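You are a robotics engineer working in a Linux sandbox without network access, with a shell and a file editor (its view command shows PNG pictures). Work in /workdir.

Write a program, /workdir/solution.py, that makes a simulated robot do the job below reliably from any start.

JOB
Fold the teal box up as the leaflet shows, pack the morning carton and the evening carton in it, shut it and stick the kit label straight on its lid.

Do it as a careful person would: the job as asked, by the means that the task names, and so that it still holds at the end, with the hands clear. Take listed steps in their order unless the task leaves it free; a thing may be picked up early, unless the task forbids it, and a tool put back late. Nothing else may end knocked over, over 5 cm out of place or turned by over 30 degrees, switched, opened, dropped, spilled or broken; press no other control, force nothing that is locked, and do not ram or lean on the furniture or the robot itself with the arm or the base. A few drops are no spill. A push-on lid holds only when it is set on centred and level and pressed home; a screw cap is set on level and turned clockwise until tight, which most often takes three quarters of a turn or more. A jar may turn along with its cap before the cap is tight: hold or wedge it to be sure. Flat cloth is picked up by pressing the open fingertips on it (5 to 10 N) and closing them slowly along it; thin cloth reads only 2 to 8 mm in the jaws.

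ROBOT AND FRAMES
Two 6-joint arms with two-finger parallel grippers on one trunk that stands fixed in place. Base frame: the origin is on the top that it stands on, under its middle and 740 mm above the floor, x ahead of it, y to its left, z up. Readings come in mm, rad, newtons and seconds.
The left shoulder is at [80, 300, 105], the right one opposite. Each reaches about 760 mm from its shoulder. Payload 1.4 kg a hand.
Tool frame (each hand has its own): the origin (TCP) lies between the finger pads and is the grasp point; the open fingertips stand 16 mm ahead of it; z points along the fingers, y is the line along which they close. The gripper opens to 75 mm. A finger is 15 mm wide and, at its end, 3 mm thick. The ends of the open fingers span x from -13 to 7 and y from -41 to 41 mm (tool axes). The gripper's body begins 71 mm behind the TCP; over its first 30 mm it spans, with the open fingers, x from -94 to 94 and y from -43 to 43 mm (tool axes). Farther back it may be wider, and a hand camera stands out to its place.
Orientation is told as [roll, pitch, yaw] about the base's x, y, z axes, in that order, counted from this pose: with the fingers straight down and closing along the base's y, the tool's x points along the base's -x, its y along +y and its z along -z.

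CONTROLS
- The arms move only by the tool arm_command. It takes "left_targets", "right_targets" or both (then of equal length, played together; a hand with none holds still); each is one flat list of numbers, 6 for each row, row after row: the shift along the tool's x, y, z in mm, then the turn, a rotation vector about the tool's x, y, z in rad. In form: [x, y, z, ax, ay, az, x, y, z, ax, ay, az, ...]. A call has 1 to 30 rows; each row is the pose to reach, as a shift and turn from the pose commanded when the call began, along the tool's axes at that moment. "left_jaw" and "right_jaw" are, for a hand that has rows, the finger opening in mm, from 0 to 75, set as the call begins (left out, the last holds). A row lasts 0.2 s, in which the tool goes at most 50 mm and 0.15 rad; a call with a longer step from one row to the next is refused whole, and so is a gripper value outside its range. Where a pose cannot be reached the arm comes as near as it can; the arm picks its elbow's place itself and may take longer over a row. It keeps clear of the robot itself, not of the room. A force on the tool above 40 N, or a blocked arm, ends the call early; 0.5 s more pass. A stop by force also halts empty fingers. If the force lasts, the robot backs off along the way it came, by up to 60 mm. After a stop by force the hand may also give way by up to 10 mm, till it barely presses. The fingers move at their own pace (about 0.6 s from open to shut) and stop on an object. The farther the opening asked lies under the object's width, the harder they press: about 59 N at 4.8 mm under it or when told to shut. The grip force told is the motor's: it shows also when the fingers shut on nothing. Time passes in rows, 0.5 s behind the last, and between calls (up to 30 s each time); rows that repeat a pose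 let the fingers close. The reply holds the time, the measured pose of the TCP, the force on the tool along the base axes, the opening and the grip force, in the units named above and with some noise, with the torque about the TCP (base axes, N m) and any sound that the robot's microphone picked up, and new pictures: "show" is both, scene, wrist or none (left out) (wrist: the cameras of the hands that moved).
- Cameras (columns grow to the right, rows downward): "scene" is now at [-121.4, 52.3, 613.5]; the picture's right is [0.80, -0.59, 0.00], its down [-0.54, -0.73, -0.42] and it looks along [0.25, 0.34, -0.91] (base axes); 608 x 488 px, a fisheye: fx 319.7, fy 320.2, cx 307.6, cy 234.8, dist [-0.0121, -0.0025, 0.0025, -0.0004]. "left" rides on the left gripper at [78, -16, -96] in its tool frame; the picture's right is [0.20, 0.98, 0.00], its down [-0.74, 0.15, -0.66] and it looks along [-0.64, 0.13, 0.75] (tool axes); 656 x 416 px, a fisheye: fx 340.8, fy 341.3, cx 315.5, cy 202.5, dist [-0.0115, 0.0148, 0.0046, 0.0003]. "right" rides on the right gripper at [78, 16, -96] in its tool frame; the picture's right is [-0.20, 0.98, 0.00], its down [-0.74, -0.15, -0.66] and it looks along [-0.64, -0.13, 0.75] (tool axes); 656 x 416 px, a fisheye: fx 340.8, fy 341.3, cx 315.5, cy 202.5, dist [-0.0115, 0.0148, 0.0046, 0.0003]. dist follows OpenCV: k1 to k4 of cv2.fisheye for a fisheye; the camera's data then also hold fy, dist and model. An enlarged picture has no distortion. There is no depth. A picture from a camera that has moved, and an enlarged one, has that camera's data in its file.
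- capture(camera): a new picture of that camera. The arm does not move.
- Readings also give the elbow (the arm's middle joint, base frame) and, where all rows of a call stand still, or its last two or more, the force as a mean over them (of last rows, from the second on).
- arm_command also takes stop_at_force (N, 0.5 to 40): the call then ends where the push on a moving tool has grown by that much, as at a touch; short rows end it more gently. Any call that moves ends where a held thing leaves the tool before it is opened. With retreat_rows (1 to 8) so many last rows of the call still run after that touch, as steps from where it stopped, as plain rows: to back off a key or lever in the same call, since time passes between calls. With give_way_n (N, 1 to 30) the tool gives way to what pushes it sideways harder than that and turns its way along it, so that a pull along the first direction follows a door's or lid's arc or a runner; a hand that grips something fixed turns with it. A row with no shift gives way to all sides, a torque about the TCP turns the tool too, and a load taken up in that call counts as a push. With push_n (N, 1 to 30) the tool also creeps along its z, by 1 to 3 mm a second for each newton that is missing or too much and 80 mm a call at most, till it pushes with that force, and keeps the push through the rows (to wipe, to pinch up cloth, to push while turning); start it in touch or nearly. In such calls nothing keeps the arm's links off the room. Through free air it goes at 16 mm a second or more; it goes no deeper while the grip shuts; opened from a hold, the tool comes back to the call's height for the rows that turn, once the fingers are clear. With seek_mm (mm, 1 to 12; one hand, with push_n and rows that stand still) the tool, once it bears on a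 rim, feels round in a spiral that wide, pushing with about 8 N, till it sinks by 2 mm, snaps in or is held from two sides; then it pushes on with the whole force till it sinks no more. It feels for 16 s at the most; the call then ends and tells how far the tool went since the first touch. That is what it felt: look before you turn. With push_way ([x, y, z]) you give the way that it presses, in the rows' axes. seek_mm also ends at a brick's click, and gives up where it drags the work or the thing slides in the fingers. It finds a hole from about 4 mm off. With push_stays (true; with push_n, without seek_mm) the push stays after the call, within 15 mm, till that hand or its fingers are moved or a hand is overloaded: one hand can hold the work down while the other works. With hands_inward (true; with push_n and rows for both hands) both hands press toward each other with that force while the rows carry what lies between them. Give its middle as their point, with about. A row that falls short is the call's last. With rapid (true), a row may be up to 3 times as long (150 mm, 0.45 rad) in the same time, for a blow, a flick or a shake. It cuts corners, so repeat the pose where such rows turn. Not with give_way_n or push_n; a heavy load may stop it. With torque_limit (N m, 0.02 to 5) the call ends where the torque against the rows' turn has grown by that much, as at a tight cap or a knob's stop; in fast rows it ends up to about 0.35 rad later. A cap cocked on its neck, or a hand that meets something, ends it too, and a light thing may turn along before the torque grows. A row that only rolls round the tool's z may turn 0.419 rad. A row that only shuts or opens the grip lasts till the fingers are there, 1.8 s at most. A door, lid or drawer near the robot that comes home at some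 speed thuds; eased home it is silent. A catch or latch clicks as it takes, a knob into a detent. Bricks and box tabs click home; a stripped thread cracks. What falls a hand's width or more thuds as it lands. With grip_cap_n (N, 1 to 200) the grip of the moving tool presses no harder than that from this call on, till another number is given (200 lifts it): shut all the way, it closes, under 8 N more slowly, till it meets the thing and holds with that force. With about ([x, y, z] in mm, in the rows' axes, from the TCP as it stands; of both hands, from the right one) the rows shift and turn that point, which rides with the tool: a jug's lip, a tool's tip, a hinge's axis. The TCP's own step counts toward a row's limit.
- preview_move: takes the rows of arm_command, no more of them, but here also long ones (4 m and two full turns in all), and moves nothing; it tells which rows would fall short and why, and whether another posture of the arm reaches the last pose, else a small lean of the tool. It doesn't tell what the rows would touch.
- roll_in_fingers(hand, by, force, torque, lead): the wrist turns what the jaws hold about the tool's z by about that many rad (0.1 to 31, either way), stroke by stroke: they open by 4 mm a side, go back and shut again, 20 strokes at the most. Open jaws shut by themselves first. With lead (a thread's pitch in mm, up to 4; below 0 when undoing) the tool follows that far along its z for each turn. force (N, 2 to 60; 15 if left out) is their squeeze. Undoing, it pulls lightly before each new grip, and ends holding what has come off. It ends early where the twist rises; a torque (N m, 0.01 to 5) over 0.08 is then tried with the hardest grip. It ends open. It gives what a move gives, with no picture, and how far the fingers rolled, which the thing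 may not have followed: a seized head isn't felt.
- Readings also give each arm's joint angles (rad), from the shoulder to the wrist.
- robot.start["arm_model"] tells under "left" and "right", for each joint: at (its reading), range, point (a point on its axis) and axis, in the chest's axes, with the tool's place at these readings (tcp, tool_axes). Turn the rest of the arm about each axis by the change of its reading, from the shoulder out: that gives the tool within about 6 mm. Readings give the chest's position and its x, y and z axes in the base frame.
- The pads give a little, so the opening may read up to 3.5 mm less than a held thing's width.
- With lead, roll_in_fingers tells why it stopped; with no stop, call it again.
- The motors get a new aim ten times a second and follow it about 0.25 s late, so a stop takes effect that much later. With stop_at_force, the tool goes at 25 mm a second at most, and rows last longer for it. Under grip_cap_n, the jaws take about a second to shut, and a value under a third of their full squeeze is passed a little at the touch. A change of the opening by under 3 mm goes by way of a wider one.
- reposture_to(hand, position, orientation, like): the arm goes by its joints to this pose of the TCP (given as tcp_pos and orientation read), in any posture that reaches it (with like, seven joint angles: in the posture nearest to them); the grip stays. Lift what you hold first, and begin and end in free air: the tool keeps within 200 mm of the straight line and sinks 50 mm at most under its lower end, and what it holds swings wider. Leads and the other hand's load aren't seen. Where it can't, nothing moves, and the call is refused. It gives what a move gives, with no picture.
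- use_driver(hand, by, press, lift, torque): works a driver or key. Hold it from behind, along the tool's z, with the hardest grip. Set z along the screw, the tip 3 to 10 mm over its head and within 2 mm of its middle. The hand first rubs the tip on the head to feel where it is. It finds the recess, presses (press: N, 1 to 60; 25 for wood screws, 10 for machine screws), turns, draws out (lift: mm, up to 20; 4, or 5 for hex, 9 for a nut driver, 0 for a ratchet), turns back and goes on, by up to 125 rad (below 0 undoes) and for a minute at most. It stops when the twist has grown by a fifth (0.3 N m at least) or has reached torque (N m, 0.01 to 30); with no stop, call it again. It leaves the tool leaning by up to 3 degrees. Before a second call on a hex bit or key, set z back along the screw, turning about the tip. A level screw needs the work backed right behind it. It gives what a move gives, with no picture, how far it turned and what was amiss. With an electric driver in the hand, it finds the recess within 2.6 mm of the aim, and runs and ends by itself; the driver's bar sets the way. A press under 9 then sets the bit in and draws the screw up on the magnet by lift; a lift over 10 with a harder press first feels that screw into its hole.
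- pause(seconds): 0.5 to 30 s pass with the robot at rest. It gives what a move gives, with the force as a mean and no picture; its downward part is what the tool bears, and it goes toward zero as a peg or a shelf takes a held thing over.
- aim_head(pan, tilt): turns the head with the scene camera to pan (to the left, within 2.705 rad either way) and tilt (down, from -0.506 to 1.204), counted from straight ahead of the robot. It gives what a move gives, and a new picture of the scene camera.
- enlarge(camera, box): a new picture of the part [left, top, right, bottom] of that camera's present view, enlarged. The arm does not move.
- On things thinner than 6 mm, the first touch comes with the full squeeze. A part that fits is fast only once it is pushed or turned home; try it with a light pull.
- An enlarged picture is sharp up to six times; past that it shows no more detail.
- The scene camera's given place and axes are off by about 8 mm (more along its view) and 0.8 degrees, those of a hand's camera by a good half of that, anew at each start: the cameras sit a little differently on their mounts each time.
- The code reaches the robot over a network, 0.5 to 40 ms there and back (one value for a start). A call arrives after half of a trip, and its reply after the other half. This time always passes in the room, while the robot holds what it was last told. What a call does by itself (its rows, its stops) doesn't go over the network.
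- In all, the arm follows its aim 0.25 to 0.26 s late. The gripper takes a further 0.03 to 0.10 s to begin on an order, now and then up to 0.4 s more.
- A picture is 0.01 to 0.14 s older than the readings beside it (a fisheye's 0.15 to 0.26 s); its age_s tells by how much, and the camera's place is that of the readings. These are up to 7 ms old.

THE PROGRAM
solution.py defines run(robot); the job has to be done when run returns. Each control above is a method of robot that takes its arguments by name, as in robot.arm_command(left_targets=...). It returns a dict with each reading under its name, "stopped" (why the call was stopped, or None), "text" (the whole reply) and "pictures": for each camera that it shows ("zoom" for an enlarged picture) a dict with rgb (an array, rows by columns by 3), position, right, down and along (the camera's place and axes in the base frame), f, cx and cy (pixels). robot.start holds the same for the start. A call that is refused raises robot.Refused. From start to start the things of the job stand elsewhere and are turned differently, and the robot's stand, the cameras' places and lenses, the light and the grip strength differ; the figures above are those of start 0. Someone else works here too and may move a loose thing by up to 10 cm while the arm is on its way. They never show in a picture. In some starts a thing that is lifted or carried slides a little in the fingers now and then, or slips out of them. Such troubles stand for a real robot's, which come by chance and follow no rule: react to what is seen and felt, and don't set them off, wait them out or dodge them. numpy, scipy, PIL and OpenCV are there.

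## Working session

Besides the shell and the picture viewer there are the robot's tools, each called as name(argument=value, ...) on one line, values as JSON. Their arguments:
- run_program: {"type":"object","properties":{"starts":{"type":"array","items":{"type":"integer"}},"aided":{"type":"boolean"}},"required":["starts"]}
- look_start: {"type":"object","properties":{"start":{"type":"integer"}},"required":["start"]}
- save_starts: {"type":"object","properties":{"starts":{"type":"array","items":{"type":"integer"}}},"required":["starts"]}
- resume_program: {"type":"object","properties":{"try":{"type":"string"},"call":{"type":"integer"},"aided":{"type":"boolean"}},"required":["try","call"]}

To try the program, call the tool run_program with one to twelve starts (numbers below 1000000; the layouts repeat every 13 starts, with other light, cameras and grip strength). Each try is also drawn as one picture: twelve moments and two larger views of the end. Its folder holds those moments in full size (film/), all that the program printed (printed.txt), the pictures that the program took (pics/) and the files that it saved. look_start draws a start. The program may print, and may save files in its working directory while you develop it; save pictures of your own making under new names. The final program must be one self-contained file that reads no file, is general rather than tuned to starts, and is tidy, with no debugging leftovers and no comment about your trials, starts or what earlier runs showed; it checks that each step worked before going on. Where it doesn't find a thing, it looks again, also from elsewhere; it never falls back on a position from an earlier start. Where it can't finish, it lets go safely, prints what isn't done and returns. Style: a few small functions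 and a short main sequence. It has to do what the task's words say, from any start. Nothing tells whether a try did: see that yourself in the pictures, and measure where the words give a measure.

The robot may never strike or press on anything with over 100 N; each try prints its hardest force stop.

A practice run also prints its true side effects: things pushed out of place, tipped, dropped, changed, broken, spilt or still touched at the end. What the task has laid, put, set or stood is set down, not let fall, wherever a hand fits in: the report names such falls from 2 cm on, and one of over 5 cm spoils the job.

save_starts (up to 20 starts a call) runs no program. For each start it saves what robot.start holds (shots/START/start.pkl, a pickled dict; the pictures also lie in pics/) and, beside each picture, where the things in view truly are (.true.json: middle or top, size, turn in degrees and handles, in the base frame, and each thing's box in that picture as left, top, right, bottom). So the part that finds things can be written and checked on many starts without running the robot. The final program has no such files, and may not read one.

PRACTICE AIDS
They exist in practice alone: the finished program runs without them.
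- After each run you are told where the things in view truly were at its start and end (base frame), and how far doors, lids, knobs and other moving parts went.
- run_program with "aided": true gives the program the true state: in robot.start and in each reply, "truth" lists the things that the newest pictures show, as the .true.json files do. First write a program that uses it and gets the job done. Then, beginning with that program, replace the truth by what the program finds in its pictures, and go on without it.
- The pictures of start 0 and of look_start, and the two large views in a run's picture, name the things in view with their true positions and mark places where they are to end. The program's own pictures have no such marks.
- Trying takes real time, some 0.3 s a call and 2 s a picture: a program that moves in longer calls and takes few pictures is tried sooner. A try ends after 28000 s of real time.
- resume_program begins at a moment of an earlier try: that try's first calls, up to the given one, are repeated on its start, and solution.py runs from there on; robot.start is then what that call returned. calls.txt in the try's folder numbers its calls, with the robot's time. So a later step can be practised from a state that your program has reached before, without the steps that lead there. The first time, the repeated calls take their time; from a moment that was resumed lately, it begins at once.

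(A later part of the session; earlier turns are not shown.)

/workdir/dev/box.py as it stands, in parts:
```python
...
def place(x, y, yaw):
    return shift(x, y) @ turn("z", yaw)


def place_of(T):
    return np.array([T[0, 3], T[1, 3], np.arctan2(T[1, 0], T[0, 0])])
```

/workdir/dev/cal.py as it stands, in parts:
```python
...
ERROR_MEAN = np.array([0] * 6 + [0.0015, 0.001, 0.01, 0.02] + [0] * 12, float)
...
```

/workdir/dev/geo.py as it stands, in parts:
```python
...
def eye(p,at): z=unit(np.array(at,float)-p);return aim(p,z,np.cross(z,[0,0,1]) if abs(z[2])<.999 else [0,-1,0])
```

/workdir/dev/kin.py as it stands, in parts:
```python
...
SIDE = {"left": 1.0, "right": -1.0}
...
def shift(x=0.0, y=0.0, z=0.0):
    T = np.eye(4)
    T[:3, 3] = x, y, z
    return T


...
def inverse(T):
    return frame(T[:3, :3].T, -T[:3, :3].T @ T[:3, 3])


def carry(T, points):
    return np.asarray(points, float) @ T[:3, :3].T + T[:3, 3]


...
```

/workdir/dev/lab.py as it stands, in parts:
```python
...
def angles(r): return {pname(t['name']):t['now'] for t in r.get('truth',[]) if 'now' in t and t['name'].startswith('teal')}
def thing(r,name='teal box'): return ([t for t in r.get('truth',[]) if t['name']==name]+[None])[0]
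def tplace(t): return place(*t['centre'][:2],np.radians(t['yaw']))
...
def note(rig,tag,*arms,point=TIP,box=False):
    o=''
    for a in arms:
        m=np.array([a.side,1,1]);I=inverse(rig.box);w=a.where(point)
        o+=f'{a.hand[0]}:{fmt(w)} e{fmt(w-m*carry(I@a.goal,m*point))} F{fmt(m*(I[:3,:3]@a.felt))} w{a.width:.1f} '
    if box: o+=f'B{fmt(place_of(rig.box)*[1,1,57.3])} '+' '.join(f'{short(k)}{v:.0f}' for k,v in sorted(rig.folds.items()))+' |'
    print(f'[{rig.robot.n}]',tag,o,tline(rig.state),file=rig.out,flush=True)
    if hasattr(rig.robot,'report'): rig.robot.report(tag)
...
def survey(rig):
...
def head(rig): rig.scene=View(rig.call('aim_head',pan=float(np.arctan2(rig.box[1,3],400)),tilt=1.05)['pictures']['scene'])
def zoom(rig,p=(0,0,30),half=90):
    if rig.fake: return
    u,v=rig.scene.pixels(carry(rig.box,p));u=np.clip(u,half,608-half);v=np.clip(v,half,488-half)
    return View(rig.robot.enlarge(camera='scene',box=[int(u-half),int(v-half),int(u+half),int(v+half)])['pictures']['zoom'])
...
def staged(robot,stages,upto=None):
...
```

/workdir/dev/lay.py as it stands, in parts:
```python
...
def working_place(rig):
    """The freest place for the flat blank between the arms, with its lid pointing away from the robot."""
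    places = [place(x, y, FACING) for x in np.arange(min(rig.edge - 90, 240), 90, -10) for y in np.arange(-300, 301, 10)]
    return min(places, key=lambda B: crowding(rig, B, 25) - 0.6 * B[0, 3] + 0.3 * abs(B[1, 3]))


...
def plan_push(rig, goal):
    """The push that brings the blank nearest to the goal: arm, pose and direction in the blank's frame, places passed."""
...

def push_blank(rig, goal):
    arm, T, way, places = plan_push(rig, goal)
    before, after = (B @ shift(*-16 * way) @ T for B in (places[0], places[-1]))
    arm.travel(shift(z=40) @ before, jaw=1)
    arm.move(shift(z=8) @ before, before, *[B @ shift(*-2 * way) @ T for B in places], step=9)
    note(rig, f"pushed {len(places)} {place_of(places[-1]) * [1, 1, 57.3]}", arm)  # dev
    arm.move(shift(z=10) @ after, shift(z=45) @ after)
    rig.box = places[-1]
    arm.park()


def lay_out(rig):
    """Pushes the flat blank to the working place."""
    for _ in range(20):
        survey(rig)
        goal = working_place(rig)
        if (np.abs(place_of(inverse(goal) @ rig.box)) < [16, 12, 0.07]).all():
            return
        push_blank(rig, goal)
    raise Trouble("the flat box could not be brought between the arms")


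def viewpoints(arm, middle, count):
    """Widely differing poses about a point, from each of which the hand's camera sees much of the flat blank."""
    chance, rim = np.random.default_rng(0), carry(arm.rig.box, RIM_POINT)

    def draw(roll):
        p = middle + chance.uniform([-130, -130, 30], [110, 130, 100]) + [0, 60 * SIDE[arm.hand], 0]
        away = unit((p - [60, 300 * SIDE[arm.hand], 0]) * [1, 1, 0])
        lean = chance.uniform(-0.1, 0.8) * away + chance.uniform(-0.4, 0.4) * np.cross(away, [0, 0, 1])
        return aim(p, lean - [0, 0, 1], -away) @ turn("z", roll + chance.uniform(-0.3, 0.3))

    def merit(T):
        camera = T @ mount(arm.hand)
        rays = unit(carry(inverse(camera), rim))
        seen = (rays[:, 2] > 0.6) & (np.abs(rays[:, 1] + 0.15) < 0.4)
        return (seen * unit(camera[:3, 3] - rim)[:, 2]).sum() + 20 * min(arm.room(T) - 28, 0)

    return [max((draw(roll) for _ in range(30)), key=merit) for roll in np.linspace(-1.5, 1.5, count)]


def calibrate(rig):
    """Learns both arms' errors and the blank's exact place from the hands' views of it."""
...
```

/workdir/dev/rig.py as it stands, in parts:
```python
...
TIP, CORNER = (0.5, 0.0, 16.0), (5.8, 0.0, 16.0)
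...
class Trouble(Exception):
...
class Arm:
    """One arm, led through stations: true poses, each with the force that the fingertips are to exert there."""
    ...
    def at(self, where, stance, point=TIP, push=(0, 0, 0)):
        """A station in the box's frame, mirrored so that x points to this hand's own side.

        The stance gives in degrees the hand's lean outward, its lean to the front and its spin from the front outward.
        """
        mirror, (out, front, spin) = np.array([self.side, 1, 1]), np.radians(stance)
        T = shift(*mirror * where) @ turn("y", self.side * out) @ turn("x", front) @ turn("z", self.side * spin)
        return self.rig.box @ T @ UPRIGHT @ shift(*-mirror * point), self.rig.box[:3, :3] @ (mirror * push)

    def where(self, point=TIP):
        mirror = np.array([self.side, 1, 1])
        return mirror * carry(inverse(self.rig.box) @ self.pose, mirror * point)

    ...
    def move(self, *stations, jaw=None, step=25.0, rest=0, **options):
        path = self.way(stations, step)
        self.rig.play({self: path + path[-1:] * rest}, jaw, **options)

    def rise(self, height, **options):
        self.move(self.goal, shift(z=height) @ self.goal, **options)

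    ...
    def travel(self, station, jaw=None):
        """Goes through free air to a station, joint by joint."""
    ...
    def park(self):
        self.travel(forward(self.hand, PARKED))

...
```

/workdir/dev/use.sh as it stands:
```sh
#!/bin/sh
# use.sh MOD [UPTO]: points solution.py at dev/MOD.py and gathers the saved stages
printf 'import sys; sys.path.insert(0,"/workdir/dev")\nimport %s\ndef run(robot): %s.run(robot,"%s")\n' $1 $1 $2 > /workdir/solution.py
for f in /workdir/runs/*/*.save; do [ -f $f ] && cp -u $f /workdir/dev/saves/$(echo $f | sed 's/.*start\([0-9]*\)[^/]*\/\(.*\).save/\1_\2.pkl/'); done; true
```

run_program(starts=[10,0,8,4], aided=true)

```text
start 10: the program ran to its end; ended at 193 s after 111 calls; force stops 0; side effects: none; picture: runs/017_start10/film.png
truly, at the start (base frame, mm): teal box middle [262.0, -20.0, 2.0], turned 93.0 degrees; morning carton middle [205.0, -449.0, 9.0], turned 78.0 degrees; teal box inside top [258.0, -20.0, 3.0], turned 93.0 degrees; evening carton middle [261.0, -321.0, 9.0], turned 141.0 degrees; kit label middle [266.0, 375.0, 75.0], turned 127.0 degrees; label feeder middle [234.0, 351.0, 38.0], turned 127.0 degrees; teal box left inner wall middle [273.0, -202.0, 2.0], turned to -0.0 degrees (shut 90.0, open 0.0); teal box left wall top middle [271.0, -170.0, 2.0], turned to -0.0 degrees (shut 90.0, open 0.0); teal box left front ear middle [348.0, -122.0, 2.0], turned to -0.0 degrees (shut 90.0, open 0.0); teal box right inner wall middle [251.0, 163.0, 2.0], turned to -0.0 degrees (shut 90.0, open 0.0); teal box left outer wall middle [269.0, -138.0, 2.0], turned to -0.0 degrees (shut 90.0, open 0.0); teal box right front ear middle [335.0, 92.0, 2.0], turned to -0.0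 degrees (shut 90.0, open 0.0); teal box right wall top middle [253.0, 131.0, 2.0], turned to -0.0 degrees (shut 90.0, open 0.0); teal box right outer wall middle [255.0, 98.0, 2.0], turned to -0.0 degrees (shut 90.0, open 0.0); teal box left back ear middle [189.0, -132.0, 2.0], turned to 0.0 degrees (shut 90.0, open 0.0); teal box front wall middle [342.0, -15.0, 2.0], turned to 0.0 degrees (shut 90.0, open 0.0)
truly, at the end (base frame, mm): teal box middle [240.0, 0.0, 2.0], turned -90.0 degrees; morning carton middle [205.0, -449.0, 9.0], turned 78.0 degrees; teal box inside top [244.0, 0.0, 3.0], turned -90.0 degrees; evening carton middle [261.0, -321.0, 9.0], turned 141.0 degrees; kit label middle [266.0, 375.0, 75.0], turned 127.0 degrees; label feeder middle [234.0, 351.0, 38.0], turned 127.0 degrees; teal box right inner wall middle [239.0, -183.0, 2.0], turned to 0.0 degrees (shut 90.0, open 0.0); teal box left inner wall middle [240.0, 183.0, 2.0], turned to 0.1 degrees (shut 90.0, open 0.0); teal box right wall top middle [239.0, -151.0, 2.0], turned to 0.0 degrees (shut 90.0, open 0.0); teal box left wall top middle [240.0, 151.0, 2.0], turned to -0.1 degrees (shut 90.0, open 0.0); teal box right back ear middle [319.0, -108.0, 2.0], turned to 0.0 degrees (shut 90.0, open 0.0); teal box right outer wall middle [239.0, -118.0, 2.0], turned to -0.0 degrees (shut 90.0, open 0.0); teal box left back ear middle [320.0, 107.0, 2.0], turned to 0.0 degrees (shut 90.0, open 0.0); teal box left outer wall middle [240.0, 118.0, 2.0], turned to 0.0 degrees (shut 90.0, open 0.0); teal box right lid wing middle [400.0, -99.0, 2.0], turned to 0.1 degrees (shut 90.0, open 0.0); teal box left lid wing middle [401.0, 98.0, 2.0], turned to 0.0 degrees (shut 90.0, open 0.0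)
truly, parts that move: teal box left inner wall turns from 90 (shut) to 0 (open) degrees: -0 at the start, -1.4 to 0.1 on the way, 0.1 at the end; teal box left wall top turns from 90 (shut) to 0 (open) degrees: -0 at the start, -1.3 to -0 on the way, -0.1 at the end; teal box left front ear turns from 90 (shut) to 0 (open) degrees: -0 at the start, -0 to -0 on the way, -0 at the end; teal box right inner wall turns from 90 (shut) to 0 (open) degrees: -0 at the start, -0 to -0 on the way, 0 at the end; teal box left outer wall turns from 90 (shut) to 0 (open) degrees: -0 at the start, -0.5 to 0.2 on the way, 0 at the end; teal box right front ear turns from 90 (shut) to 0 (open) degrees: -0 at the start, -0 to 0.1 on the way, 0.1 at the end; teal box right wall top turns from 90 (shut) to 0 (open) degrees: -0 at the start, -0 to -0 on the way, 0 at the end; teal box right outer wall turns from 90 (shut) to 0 (open) degrees: -0 at the start, -0 to -0 on the way, -0 at the end

start 0: the program ran to its end; ended at 212 s after 118 calls; force stops 0; side effects: none; picture: runs/017_start0/film.png
truly, at the start (base frame, mm): teal box middle [231.0, 252.0, 2.0], turned 76.0 degrees; morning carton middle [290.0, -126.0, 9.0], turned 3.0 degrees; teal box inside top [227.0, 253.0, 3.0], turned 76.0 degrees; evening carton middle [86.0, -130.0, 9.0], turned -33.0 degrees; kit label middle [52.0, 531.0, 75.0], turned 52.0 degrees; teal box right front ear middle [335.0, 337.0, 2.0], turned to -0.0 degrees (shut 90.0, open 0.0); teal box front wall middle [310.0, 233.0, 2.0], turned to 0.0 degrees (shut 90.0, open 0.0); teal box right outer wall middle [260.0, 367.0, 2.0], turned to -0.0 degrees (shut 90.0, open 0.0); teal box right wall top middle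 [268.0, 399.0, 2.0], turned to -0.0 degrees (shut 90.0, open 0.0); teal box right inner wall middle [276.0, 430.0, 2.0], turned to -0.0 degrees (shut 90.0, open 0.0); teal box left front ear middle [282.0, 129.0, 2.0], turned to -0.0 degrees (shut 90.0, open 0.0); teal box right back ear middle [180.0, 376.0, 2.0], turned to 0.0 degrees (shut 90.0, open 0.0); teal box back wall middle [153.0, 272.0, 2.0], turned to -0.0 degrees (shut 90.0, open 0.0); teal box left outer wall middle [203.0, 138.0, 2.0], turned to -0.0 degrees (shut 90.0, open 0.0); teal box left wall top middle [194.0, 106.0, 2.0], turned to -0.0 degrees (shut 90.0, open 0.0); teal box left back ear middle [128.0, 168.0, 2.0], turned to 0.0 degrees (shut 90.0, open 0.0)
truly, at the end (base frame, mm): teal box middle [231.0, 163.0, 2.0], turned -89.0 degrees; morning carton middle [290.0, -126.0, 9.0], turned 3.0 degrees; teal box inside top [235.0, 163.0, 3.0], turned -89.0 degrees; evening carton middle [86.0, -130.0, 9.0], turned -33.0 degrees; kit label middle [52.0, 531.0, 75.0], turned 52.0 degrees; teal box left inner wall middle [230.0, 346.0, 2.0], turned to 0.0 degrees (shut 90.0, open 0.0); teal box left back ear middle [310.0, 271.0, 2.0], turned to 0.1 degrees (shut 90.0, open 0.0); teal box left wall top middle [230.0, 314.0, 2.0], turned to 0.0 degrees (shut 90.0, open 0.0); teal box left lid wing middle [391.0, 263.0, 2.0], turned to 0.2 degrees (shut 90.0, open 0.0); teal box left outer wall middle [230.0, 281.0, 2.0], turned to -0.0 degrees (shut 90.0, open 0.0); teal box left front ear middle [151.0, 270.0, 2.0], turned to 0.1 degrees (shut 90.0, open 0.0); teal box back wall middle [312.0, 164.0, 2.0], turned to 0.1 degrees (shut 90.0, open 0.0); teal box lid middle [392.0, 165.0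, 1.0], turned to -0.4 degrees (shut 90.0, open 0.0); teal box tuck flap middle [467.0, 166.0, 0.0], turned to -1.5 degrees (shut 90.0, open 0.0); teal box front wall middle [151.0, 162.0, 2.0], turned to -0.0 degrees (shut 90.0, open 0.0); red tray middle [150.0, -640.0, 18.0], turned 90.0 degrees
truly, parts that move: teal box right front ear turns from 90 (shut) to 0 (open) degrees: -0 at the start, -0 to 0.1 on the way, -0 at the end; teal box front wall turns from 90 (shut) to 0 (open) degrees: 0 at the start, 0 to 0 on the way, -0 at the end; teal box right outer wall turns from 90 (shut) to 0 (open) degrees: -0 at the start, -0.9 to 0.5 on the way, 0 at the end; teal box right wall top turns from 90 (shut) to 0 (open) degrees: -0 at the start, -1.8 to -0 on the way, -0.1 at the end; teal box right inner wall turns from 90 (shut) to 0 (open) degrees: -0 at the start, -2.1 to 0.1 on the way, 0.1 at the end; teal box left front ear turns from 90 (shut) to 0 (open) degrees: -0 at the start, -0 to 0.1 on the way, 0.1 at the end; teal box right back ear turns from 90 (shut) to 0 (open) degrees: 0 at the start, 0 to 0.1 on the way, 0.1 at the end; teal box back wall turns from 90 (shut) to 0 (open) degrees: -0 at the start, -0.1 to 0.1 on the way, 0.1 at the end

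start 8: the program ran to its end; ended at 382 s after 176 calls; force stops 0; side effects: none; picture: runs/017_start8/film.png
truly, at the start (base frame, mm): teal box middle [219.0, -226.0, 2.0], turned 103.0 degrees; morning carton middle [17.0, -433.0, 9.0], turned -9.0 degrees; teal box inside top [215.0, -227.0, 3.0], turned 103.0 degrees; evening carton middle [87.0, -522.0, 9.0], turned 150.0 degrees; kit label middle [242.0, 86.0, 75.0], turned 81.0 degrees; teal box left front ear middle [320.0, -312.0, 2.0], turned to -0.0 degrees (shut 90.0, open 0.0); teal box front wall middle [297.0, -208.0, 2.0], turned to 0.0 degrees (shut 90.0, open 0.0); teal box left outer wall middle [245.0, -341.0, 2.0], turned to -0.0 degrees (shut 90.0, open 0.0); teal box left wall top middle [253.0, -373.0, 2.0], turned to -0.0 degrees (shut 90.0, open 0.0); teal box left inner wall middle [260.0, -404.0, 2.0], turned to -0.0 degrees (shut 90.0, open 0.0); teal box right front ear middle [272.0, -103.0, 2.0], turned to -0.0 degrees (shut 90.0, open 0.0); teal box back wall middle [140.0, -244.0, 2.0], turned to -0.0 degrees (shut 90.0, open 0.0); label feeder middle [202.0, 92.0, 38.0], turned 81.0 degrees; teal box right outer wall middle [192.0, -111.0, 2.0], turned to -0.0 degrees (shut 90.0, open 0.0); teal box right wall top middle [185.0, -79.0, 2.0], turned to -0.0 degrees (shut 90.0, open 0.0); teal box left lid wing middle [84.0, -358.0, 2.0], turned to 0.0 degrees (shut 90.0, open 0.0)
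truly, at the end (base frame, mm): teal box middle [250.0, -146.0, 2.0], turned 164.0 degrees; morning carton middle [17.0, -433.0, 9.0], turned -9.0 degrees; teal box inside top [249.0, -150.0, 3.0], turned 164.0 degrees; evening carton middle [87.0, -522.0, 9.0], turned 150.0 degrees; kit label middle [242.0, 86.0, 75.0], turned 81.0 degrees; teal box left lid wing middle [301.0, -328.0, 2.0], turned to 0.0 degrees (shut 90.0, open 0.0); teal box left back ear middle [332.0, -252.0, 2.0], turned to 0.0 degrees (shut 90.0, open 0.0); teal box tuck flap middle [186.0, -373.0, 2.0], turned to -0.0 degrees (shut 90.0, open 0.0); teal box lid middle [206.0, -301.0, 2.0], turned to 0.0 degrees (shut 90.0, open 0.0); teal box back wall middle [228.0, -224.0, 2.0], turned to -0.0 degrees (shut 90.0, open 0.0); teal box left outer wall middle [364.0, -179.0, 1.0], turned to -1.9 degrees (shut 90.0, open 0.0); teal box left wall top middle [395.0, -188.0, -1.0], turned to -1.4 degrees (shut 90.0, open 0.0); teal box left inner wall middle [426.0, -196.0, -3.0], turned to -1.4 degrees (shut 90.0, open 0.0); teal box right lid wing middle [112.0, -274.0, 2.0], turned to 0.1 degrees (shut 90.0, open 0.0); teal box right back ear middle [125.0, -193.0, 2.0], turned to 0.1 degrees (shut 90.0, open 0.0); label feeder middle [202.0, 92.0, 38.0], turned 81.0 degrees
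truly, parts that move: teal box left front ear turns from 90 (shut) to 0 (open) degrees: -0 at the start, -0 to -0 on the way, -0 at the end; teal box front wall turns from 90 (shut) to 0 (open) degrees: 0 at the start, 0 to 0 on the way, 0 at the end; teal box left outer wall turns from 90 (shut) to 0 (open) degrees: -0 at the start, -1.9 to -0 on the way, -1.9 at the end; teal box left wall top turns from 90 (shut) to 0 (open) degrees: -0 at the start, -1.9 to -0 on the way, -1.4 at the end; teal box left inner wall turns from 90 (shut) to 0 (open) degrees: -0 at the start, -1.8 to -0 on the way, -1.4 at the end; teal box right front ear turns from 90 (shut) to 0 (open) degrees: -0 at the start, -0 to 0.1 on the way, 0.1 at the end; teal box back wall turns from 90 (shut) to 0 (open) degrees: -0 at the start, -0.1 to -0 on the way, -0 at the end; teal box right outer wall turns from 90 (shut) to 0 (open) degrees: -0 at the start, -0 to 0.1 on the way, 0 at the end

start 4: the program ran to its end; ended at 104 s after 80 calls; force stops 0; side effects: none; picture: runs/017_start4/film.png
truly, at the start (base frame, mm): teal box middle [133.0, -89.0, 2.0], turned -75.0 degrees; morning carton middle [34.0, 162.0, 9.0], turned -162.0 degrees; teal box inside top [137.0, -88.0, 3.0], turned -75.0 degrees; evening carton middle [225.0, 220.0, 9.0], turned -73.0 degrees; kit label middle [243.0, -424.0, 75.0], turned -94.0 degrees; label feeder middle [283.0, -427.0, 38.0], turned -94.0 degrees; teal box right lid wing middle [314.0, -143.0, 2.0], turned to 0.0 degrees (shut 90.0, open 0.0); teal box right back ear middle [238.0, -173.0, 2.0], turned to 0.0 degrees (shut 90.0, open 0.0); teal box right inner wall middle [180.0, -266.0, 2.0], turned to -0.0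 degrees (shut 90.0, open 0.0); teal box right wall top middle [172.0, -235.0, 2.0], turned to -0.0 degrees (shut 90.0, open 0.0); teal box right outer wall middle [163.0, -203.0, 2.0], turned to -0.0 degrees (shut 90.0, open 0.0); teal box tuck flap middle [362.0, -29.0, 2.0], turned to -0.0 degrees (shut 90.0, open 0.0); teal box lid middle [288.0, -48.0, 2.0], turned to -0.0 degrees (shut 90.0, open 0.0); teal box left lid wing middle [264.0, 47.0, 2.0], turned to 0.0 degrees (shut 90.0, open 0.0); box leaflet middle [503.0, -2.0, 133.0], turned -87.0 degrees; teal box back wall middle [212.0, -68.0, 2.0], turned to -0.0 degrees (shut 90.0, open 0.0)
truly, at the end (base frame, mm): teal box middle [130.0, -102.0, 2.0], turned -88.0 degrees; morning carton middle [34.0, 162.0, 9.0], turned -162.0 degrees; teal box inside top [134.0, -102.0, 3.0], turned -88.0 degrees; evening carton middle [225.0, 220.0, 9.0], turned -73.0 degrees; kit label middle [243.0, -424.0, 75.0], turned -94.0 degrees; label feeder middle [283.0, -427.0, 38.0], turned -94.0 degrees; teal box right lid wing middle [293.0, -196.0, 2.0], turned to 0.0 degrees (shut 90.0, open 0.0); teal box right back ear middle [212.0, -208.0, 2.0], turned to 0.0 degrees (shut 90.0, open 0.0); teal box right inner wall middle [135.0, -285.0, 2.0], turned to -0.0 degrees (shut 90.0, open 0.0); teal box right wall top middle [134.0, -253.0, 2.0], turned to -0.0 degrees (shut 90.0, open 0.0); teal box right outer wall middle [133.0, -220.0, 2.0], turned to 0.0 degrees (shut 90.0, open 0.0); teal box lid middle [290.0, -98.0, 2.0], turned to -0.0 degrees (shut 90.0, open 0.0); teal box tuck flap middle [366.0, -96.0, 2.0], turned to 0.0 degrees (shut 90.0, open 0.0); teal box back wall middle [211.0, -100.0, 2.0],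 turned to 0.0 degrees (shut 90.0, open 0.0); teal box right front ear middle [53.0, -212.0, 2.0], turned to 0.0 degrees (shut 90.0, open 0.0); teal box left inner wall middle [125.0, 80.0, 2.0], turned to -0.0 degrees (shut 90.0, open 0.0)
truly, parts that move: teal box right lid wing turns from 90 (shut) to 0 (open) degrees: 0 at the start, 0 to 0 on the way, 0 at the end; teal box right back ear turns from 90 (shut) to 0 (open) degrees: 0 at the start, 0 to 0 on the way, 0 at the end; teal box right inner wall turns from 90 (shut) to 0 (open) degrees: -0 at the start, -0 to -0 on the way, -0 at the end; teal box right wall top turns from 90 (shut) to 0 (open) degrees: -0 at the start, -0 to -0 on the way, -0 at the end; teal box right outer wall turns from 90 (shut) to 0 (open) degrees: -0 at the start, -0 to -0 on the way, 0 at the end; teal box tuck flap turns from 90 (shut) to 0 (open) degrees: -0 at the start, -0 to -0 on the way, 0 at the end; teal box lid turns from 90 (shut) to 0 (open) degrees: -0 at the start, -0 to -0 on the way, -0 at the end; teal box left lid wing turns from 90 (shut) to 0 (open) degrees: 0 at the start, 0 to 0.1 on the way, 0.1 at the end
```

```bash
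cd /workdir; for d in runs/017*; do echo $d; grep -v 'survey\|sights' $d/out.txt | cut -c1-200; done
```

```text
runs/017_start0
=== call 0 t=0.0 next: cal
[74] calibrated 1.00 B(229.9 247.3 75.9)  | box[231,252,2]76/0 
=== call 74 t=89.7 next: lay
[78] pushed 26 [261.8 186.4  33.4] l:(-122.6 -136.4 3.5) e(-0.9 2.2 0.0) F(-0.3 -0.6 -1.5) w0.3  box[269,191,2]35/0 rI-2 rT-2
[84] pushed 26 [251.9 119.3  -7.6] l:(-121.5 -136.2 2.2) e(0.3 2.4 -1.3) F(0.4 0.1 1.2) w0.3  box[254,134,2]6/0 
[90] pushed 26 [206.3  78.4 -36.6] l:(-122.4 -137.6 2.8) e(-0.6 1.1 -0.7) F(0.3 -0.1 0.9) w0.3  box[247,119,2]-1/0 rT-2
[95] pushed 21 [265.3 115.4 -34.4] l:(-81.0 240.6 3.0) e(3.6 0.2 2.7) F(-0.3 -0.1 -1.0) w0.3  box[272,108,2]-30/0 
[100] pushed 21 [206.5 194.7 -60.1] r:(-19.0 -80.0 7.7) e(5.5 2.1 4.7) F(-0.7 0.3 -2.1) w0.0  box[226,152,2]-47/0 
[105] pushed 19 [238.1 135.6 -77.1] l:(-67.4 243.6 4.3) e(1.5 0.5 0.9) F(-0.2 -0.4 1.1) w0.3  box[255,129,2]-73/0 
[110] pushed 10 [227.  152.5 -87.8] r:(153.9 -11.4 1.3) e(1.1 3.3 -0.5) F(-0.2 -0.8 1.0) w0.0  box[230,151,2]-86/0 
[115] pushed 4 [234.9 165.7 -89.7] l:(-120.1 -77.2 4.8) e(-5.3 0.7 2.2) F(0.4 0.1 -0.4) w0.3  box[231,163,2]-89/0 
=== call 118 t=211.6 next: back
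runs/017_start10
=== call 0 t=0.0 next: cal
[75] calibrated 0.99 B(263.8 -23.1 92.4)  | box[262,-20,2]93/0 
=== call 75 t=88.9 next: lay
[79] pushed 26 [307.4  30.  134.9] r:(-116.0 -130.2 0.8) e(-1.7 0.9 0.5) F(0.4 -0.2 0.6) w0.2  box[305,39,2]134/0 
[85] pushed 26 [324.1  17.7 175. ] r:(-120.9 229.1 3.5) e(2.1 3.1 1.7) F(-0.5 -0.1 -1.0) w0.2  box[329,27,2]174/0 
[91] pushed 26 [ 285.6   74.6 -144.1] l:(121.6 -137.3 1.7) e(-0.1 1.3 -1.7) F(-0.3 -0.2 0.6) w0.0  box[268,58,2]-142/1 
[96] pushed 24 [ 180.3   17.5 -105. ] l:(89.5 -93.8 4.7) e(2.2 2.5 2.1) F(-0.3 -0.1 -0.5) w0.0  box[188,48,2]-104/0 
[102] pushed 9 [247.   23.8 -99.1] r:(30.8 -61.1 3.0) e(1.5 -6.1 0.9) F(-0.2 1.3 1.7) w0.2  box[238,33,2]-99/0 
[108] pushed 7 [243.1  -3.6 -90.6] l:(90.2 -85.5 1.4) e(4.8 -2.8 1.1) F(-0.6 0.2 -1.0) w0.0  box[240,0,2]-90/0 
=== call 111 t=193.1 next: back
runs/017_start4
=== call 0 t=0.0 next: cal
[74] calibrated 0.83 B(132.2 -88.1 -76.1)  | box[133,-89,2]-75/0 
=== call 74 t=90.1 next: lay
[77] pushed 10 [ 117.5 -106.1  -90. ] l:(6.1 229.6 6.8) e(4.4 1.8 3.3) F(-0.5 -0.1 -0.8) w0.0  box[130,-102,2]-88/0 
=== call 80 t=104.4 next: back
runs/017_start8
=== call 0 t=0.0 next: cal
[73] calibrated 1.10 B(219.7 -220.9 103.6)  | box[219,-226,2]103/0 
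=== call 73 t=93.0 next: lay
[77] pushed 26 [ 252.2 -160.3  146.1] r:(-121.9 -135.4 1.5) e(-0.8 2.6 -1.4) F(0.4 0.1 1.0) w0.0  box[259,-164,2]143/0 lT-2
[82] pushed 18 [ 292.4 -128.8  171.1] r:(-200.0 -86.1 1.7) e(-0.4 0.5 -1.3) F(0.6 0.1 1.2) w0.0  box[258,-153,2]148/0 
[87] pushed 18 [ 288.6 -115.1  176.1] r:(-200.2 -86.7 3.0) e(-0.5 -0.1 0.1) F(-0.0 -0.1 -0.1) w0.0  box[258,-146,2]152/0 
[92] pushed 17 [ 285.  -108.4  178.5] r:(-200.8 -77.5 2.1) e(-0.0 1.0 -0.9) F(0.5 -0.0 1.5) w0.0  box[258,-145,2]152/0 
[97] pushed 17 [ 285.  -107.4  178.5] r:(-201.2 -79.9 3.2) e(-0.4 -1.3 0.2) F(-0.3 -0.1 -0.1) w0.0  box[257,-136,2]157/0 
[103] pushed 12 [ 258.9 -169.4  173.3] r:(179.6 32.8 6.2) e(1.0 -7.5 3.6) F(0.2 0.5 -1.5) w0.0  box[250,-147,2]163/0 
[109] pushed 20 [ 272.2  -97.2 -165.7] r:(-198.1 -104.9 2.8) e(-1.5 -2.3 -0.1) F(0.1 0.1 0.1) w0.0  box[250,-146,2]164/0 
[114] pushed 20 [ 271.4  -95.8 -164.7] r:(-196.9 -101.7 3.4) e(-0.3 0.8 0.5) F(0.2 -0.1 0.3) w0.0  box[250,-146,2]164/0 lO-2
[119] pushed 20 [ 271.4  -95.8 -164.7] r:(-196.2 -102.1 2.2) e(0.4 0.5 -0.8) F(0.1 0.0 0.0) w0.0  box[250,-146,2]164/0 lO-2
[124] pushed 20 [ 271.4  -95.8 -164.7] r:(-197.6 -103.3 3.0) e(-1.1 -0.8 0.0) F(0.4 0.1 1.1) w0.0  box[250,-146,2]164/0 lO-2
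[129] pushed 20 [ 271.4  -95.8 -164.7] r:(-197.7 -101.6 4.1) e(-1.1 0.9 1.1) F(0.5 0.1 0.3) w0.0  box[250,-146,2]164/0 lO-2
[134] pushed 20 [ 271.4  -95.8 -164.7] r:(-196.5 -100.6 4.2) e(0.1 1.9 1.3) F(0.2 -0.1 0.3) w0.0  box[250,-146,2]164/0 lO-2
[139] pushed 20 [ 271.4  -95.8 -164.7] r:(-197.2 -102.0 2.8) e(-0.6 0.6 -0.1) F(0.6 0.1 1.2) w0.0  box[250,-146,2]164/0 lO-2
[144] pushed 20 [ 271.4  -95.8 -164.7] r:(-197.5 -101.2 3.1) e(-0.9 1.4 0.2) F(0.7 0.1 1.2) w0.0  box[250,-146,2]164/0 lO-2
[149] pushed 20 [ 271.4  -95.8 -164.7] r:(-198.4 -102.8 3.8) e(-1.9 -0.2 0.9) F(0.3 -0.2 0.7) w0.0  box[250,-146,2]164/0 lO-2
[154] pushed 20 [ 271.4  -95.8 -164.7] r:(-196.8 -100.3 3.9) e(-0.2 2.2 0.9) F(0.7 -0.1 1.7) w0.0  box[250,-146,2]164/0 lO-2
[159] pushed 20 [ 271.4  -95.8 -164.7] r:(-196.6 -100.7 4.7) e(-0.1 1.9 1.7) F(0.4 0.0 0.3) w0.0  box[250,-146,2]164/0 lO-2
[164] pushed 20 [ 271.4  -95.8 -164.7] r:(-197.5 -101.9 4.8) e(-1.0 0.7 1.9) F(0.3 0.0 -0.0) w0.0  box[250,-146,2]164/0 lO-2
[169] pushed 20 [ 271.4  -95.8 -164.7] r:(-197.0 -101.4 3.9) e(-0.5 1.1 1.0) F(0.4 -0.0 0.9) w0.0  box[250,-146,2]164/0 lO-2
[174] pushed 20 [ 271.4  -95.8 -164.7] r:(-198.8 -102.0 4.9) e(-2.3 0.6 2.0) F(0.3 -0.2 0.2) w0.0  box[250,-146,2]164/0 lO-2
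FAILED Trouble('the flat box could not be brought between the arms') ['lay_out:90']
[176] then l:(173.1 -457.1 201.1) e(-3.7 -2.6 -0.3) F(0.2 0.5 -0.3) w75.2 r:(16.5 294.5 210.3) e(-1.7 0.9 1.5) F(-0.1 0.1 -0.4) w0.0  box[250,-146,2]164/0 lO-2
```

```bash
cd /workdir/dev
python3 - <<'E'
s=open('lay.py').read()
a=s.index('def push_blank');b=s.index('def viewpoints')
s=s[:a]+'''def push_blank(rig, goal):
    arm, T, way, places = plan_push(rig, goal)
    poses = [places[0] @ shift(*-16 * way) @ T] + [B @ shift(*-2 * way) @ T for B in places]
    # Beyond the table's edge the card droops, so the fingertips go lower there.
    poses = [shift(z=-np.clip(0.4 * (P[0, 3] - rig.edge - 15), 0, 10)) @ P for P in poses]
    arm.travel(shift(z=40) @ poses[0], jaw=1)
    arm.move(shift(z=8) @ poses[0], *[(P, np.array([0, 0, -0.8])) for P in poses], step=9)
    note(rig, f"pushed {len(places)} {place_of(places[-1]) * [1, 1, 57.3]}", arm)  # dev
    arm.move(shift(z=12) @ places[-1] @ shift(*-6 * way) @ T, shift(z=40) @ places[-1] @ T)
    rig.box = places[-1]
    arm.park()


def lay_out(rig):
    """Pushes the flat blank to the working place."""
    for _ in range(20):
        survey(rig)
        goal = working_place(rig)
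        if (np.abs(place_of(inverse(goal) @ rig.box)) < [16, 12, 0.07]).all():
            return
        push_blank(rig, goal)
    raise Trouble("the flat box could not be brought between the arms")


'''+s[b:]
open('lay.py','w').write(s)
s=open('rig.py').read()
s=s.replace("UPRIGHT @ shift(*-mirror * point)","UPRIGHT @ shift(*-mirror[[1, 0, 2]] * point)").replace("self.pose, mirror * point)","self.pose, mirror[[1, 0, 2]] * point)")
open('rig.py','w').write(s)
s=open('lab.py').read()
s=s.replace("carry(I@a.goal,m*point)","carry(I@a.goal,m[[1,0,2]]*point)")
open('lab.py','w').write(s)
E
cat > fold.py <<'E'
from lay import *
from lab import zoom, head, thing, tplace, angles  # dev

X, Y, Z = np.eye(3)
OPEN = 75.0


def locate(rig):
    if not rig.fake:
        head(rig)
        rig.box = rig.gauge @ tplace(thing(rig.state))
        rig.folds.update({k: v for k, v in angles(rig.state).items() if abs(v) > 3})
    note(rig, "located", box=True)


def ray(flat, up, angle):
    """The direction of a panel that has turned by so many degrees from flat toward up."""
    return np.cos(np.radians(angle)) * flat + np.sin(np.radians(angle)) * up


def hold(arm, spot, force, stance=(35, 0, 90), height=70):
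    """Presses the card onto the table with the shut fingers."""
    def at(z, force=0):
        return arm.at((*spot, z), stance, CORNER, -force * Z)

    arm.travel(at(height), jaw=1)
    arm.move(at(14), step=20)
    arm.move(at(CARD), at(CARD, force), step=5)
    note(arm.rig, "hold", arm, point=CORNER)  # dev


def let_go(arm, height=70):
    arm.rise(height)


def poke(arm, hinge, flat, length, stance, finger, push, lift, top, sunk=0):
    """Raises a panel from the table: one open finger presses against its cut edge and takes it along by friction."""
    point = (CORNER[0], finger * OPEN / 2, CORNER[2] - sunk)

    def at(angle, out=0, up=0, force=(0, 0, 0)):
        where = hinge + (length + out) * ray(flat, Z, angle) + CARD / 2 * (Z - ray(flat, Z, angle + 90)) + up * Z
        return arm.at(where, stance(angle), point, force)

    def pressing(angle, share=1):
        along = push * np.interp(angle, [30, 90], [1, 0.3])
        return at(angle, force=share * (lift * min(1, angle / 10) * ray(flat, Z, angle + 90) - along * ray(flat, Z, angle)))

    arm.travel(at(0, 8, 45), jaw=OPEN)
    arm.move(at(0, 8, 10), step=15)
    arm.move(at(0, 8), at(0, 7, force=-Z), at(0, force=-Z - flat), at(0, force=-Z - push * flat), step=3, rest=1)
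    note(arm.rig, "bite", arm, arm.other, point=point)  # dev
    arm.move(*[pressing(angle) for angle in (0, 3, 6, 10, 15)], step=4)
    note(arm.rig, "lift 15", arm, point=point)  # dev
    arm.move(*[pressing(angle) for angle in np.arange(20, top + 1, 5)], step=8)
    note(arm.rig, "lifted", arm, point=point)  # dev
    rest = 0.6 * (top - 10)
    arm.move(*[pressing(rest + share * (top - rest), share) for share in np.linspace(1, 0, 8)], at(rest - 4, 12), at(rest, 15, 35), step=12)
    note(arm.rig, "released", arm, point=point)  # dev
    return rest


def sweep(arm, hinge, flat, length, stance, force, start, top):
    """Folds a half raised panel over: the shut fingers reach behind its edge and follow its arc."""
    def at(angle, force=0, shifted=(0, 0, 0)):
        upright = max(angle, 90)
        where = hinge + length * ray(flat, Z, angle) - 13 * ray(flat, Z, upright) - 4 * ray(flat, Z, upright + 90) + CARD / 2 * Z
        return arm.at(where + shifted, stance(angle), CORNER, force * ray(flat, Z, upright + 90))

    rest = 0.6 * (top - 10)
    arm.travel(at(start, shifted=12 * flat + 45 * Z), jaw=1)
    arm.move(at(start, shifted=12 * flat), at(start), *[at(angle, force) for angle in np.linspace(start + 8, top, 16)], step=10, rest=2)
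    note(arm.rig, "swept", arm, arm.other, point=CORNER)  # dev
    zoom(arm.rig)  # dev
    arm.move(*[at(rest - 8 + share * (top - rest + 8), share * force) for share in np.linspace(1, 0, 9)], step=12)
    arm.rise(40)
    note(arm.rig, "released", arm)  # dev
    return rest


def raise_back(rig):
    worker, holder = rig.arms["right"], rig.arms["left"]
    hold(holder, (20, -10), 10)
    sunk = 10 * (carry(rig.box, [0, 194, 0])[0] > rig.edge + 25)
    rig.folds["back"] = poke(worker, np.array([105, 51.5, 0]), Y, 142, lambda a: (35, -6 + 0.3 * a, 90), -1, 3.5, 1.2, 85, sunk)
    let_go(holder, 30)
    locate(rig)
    hold(holder, (138, 0), 12, (35, 0, 90), 30)
    rig.folds["back"] = sweep(worker, np.array([105, 51.5, 0]), Y, 142, lambda a: (35, 10, 90), 1.1, rig.folds["back"], 152)
    let_go(holder, 40)
    locate(rig)


def raise_front(rig):
    worker, holder = rig.arms["right"], rig.arms["left"]
    hold(holder, (35, 12), 14)
    hinge = np.array([45, -51.5, 0])
    rig.folds["front"] = poke(worker, hinge, -Y, 58.8, lambda a: (35, 6, 90), 1, 6, 2.4, 60)
    rig.folds["front"] = sweep(worker, hinge, -Y, 58.8, lambda a: (35, 5, 90), 3, rig.folds["front"] - 4, 155)
    let_go(holder)
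    locate(rig)
E
cat > main.py <<'E'
from fold import *
from lab import *
import lay
def cal(rig):
    survey(rig);B=rig.box
    if rig.fake:
        if not os.environ.get('LAY'): rig.box=working_place(rig);return
        Arm.look=lambda a:None;lay.sight_blank=lay.sight_fingertips=lambda *a:None;lay.fit_errors=lambda s,t,B:({h:ERROR_MEAN for h in SIDE},B,0)
    calibrate(rig);rig.gauge=rig.box@inverse(B)
def run(robot,upto=None):
    staged(robot,[('cal',cal),('lay',lay_out),('back',raise_back),('front',raise_front),('ears',lambda r:0)],upto)
E
BOX=1 DRAW=bite,lifted,swept python3 fake.py main 10; sh use.sh main ears
```

```text
10 [17] hold: Lcam/feeder -20, Lsta/feeder -8.8
10 [23] located: Lcam/feeder -20, Lsta/feeder -8.8
10 [26] hold: Lm5/tuck -23, Lpl/lid 0, Lpl/left wing 0.7
10 [37] located: Lm5/tuck -23, Lpl/left wing 0.7, Lpl/lid 1.1
10 calls 37 time 91 box [240.    0.   -1.6]
```

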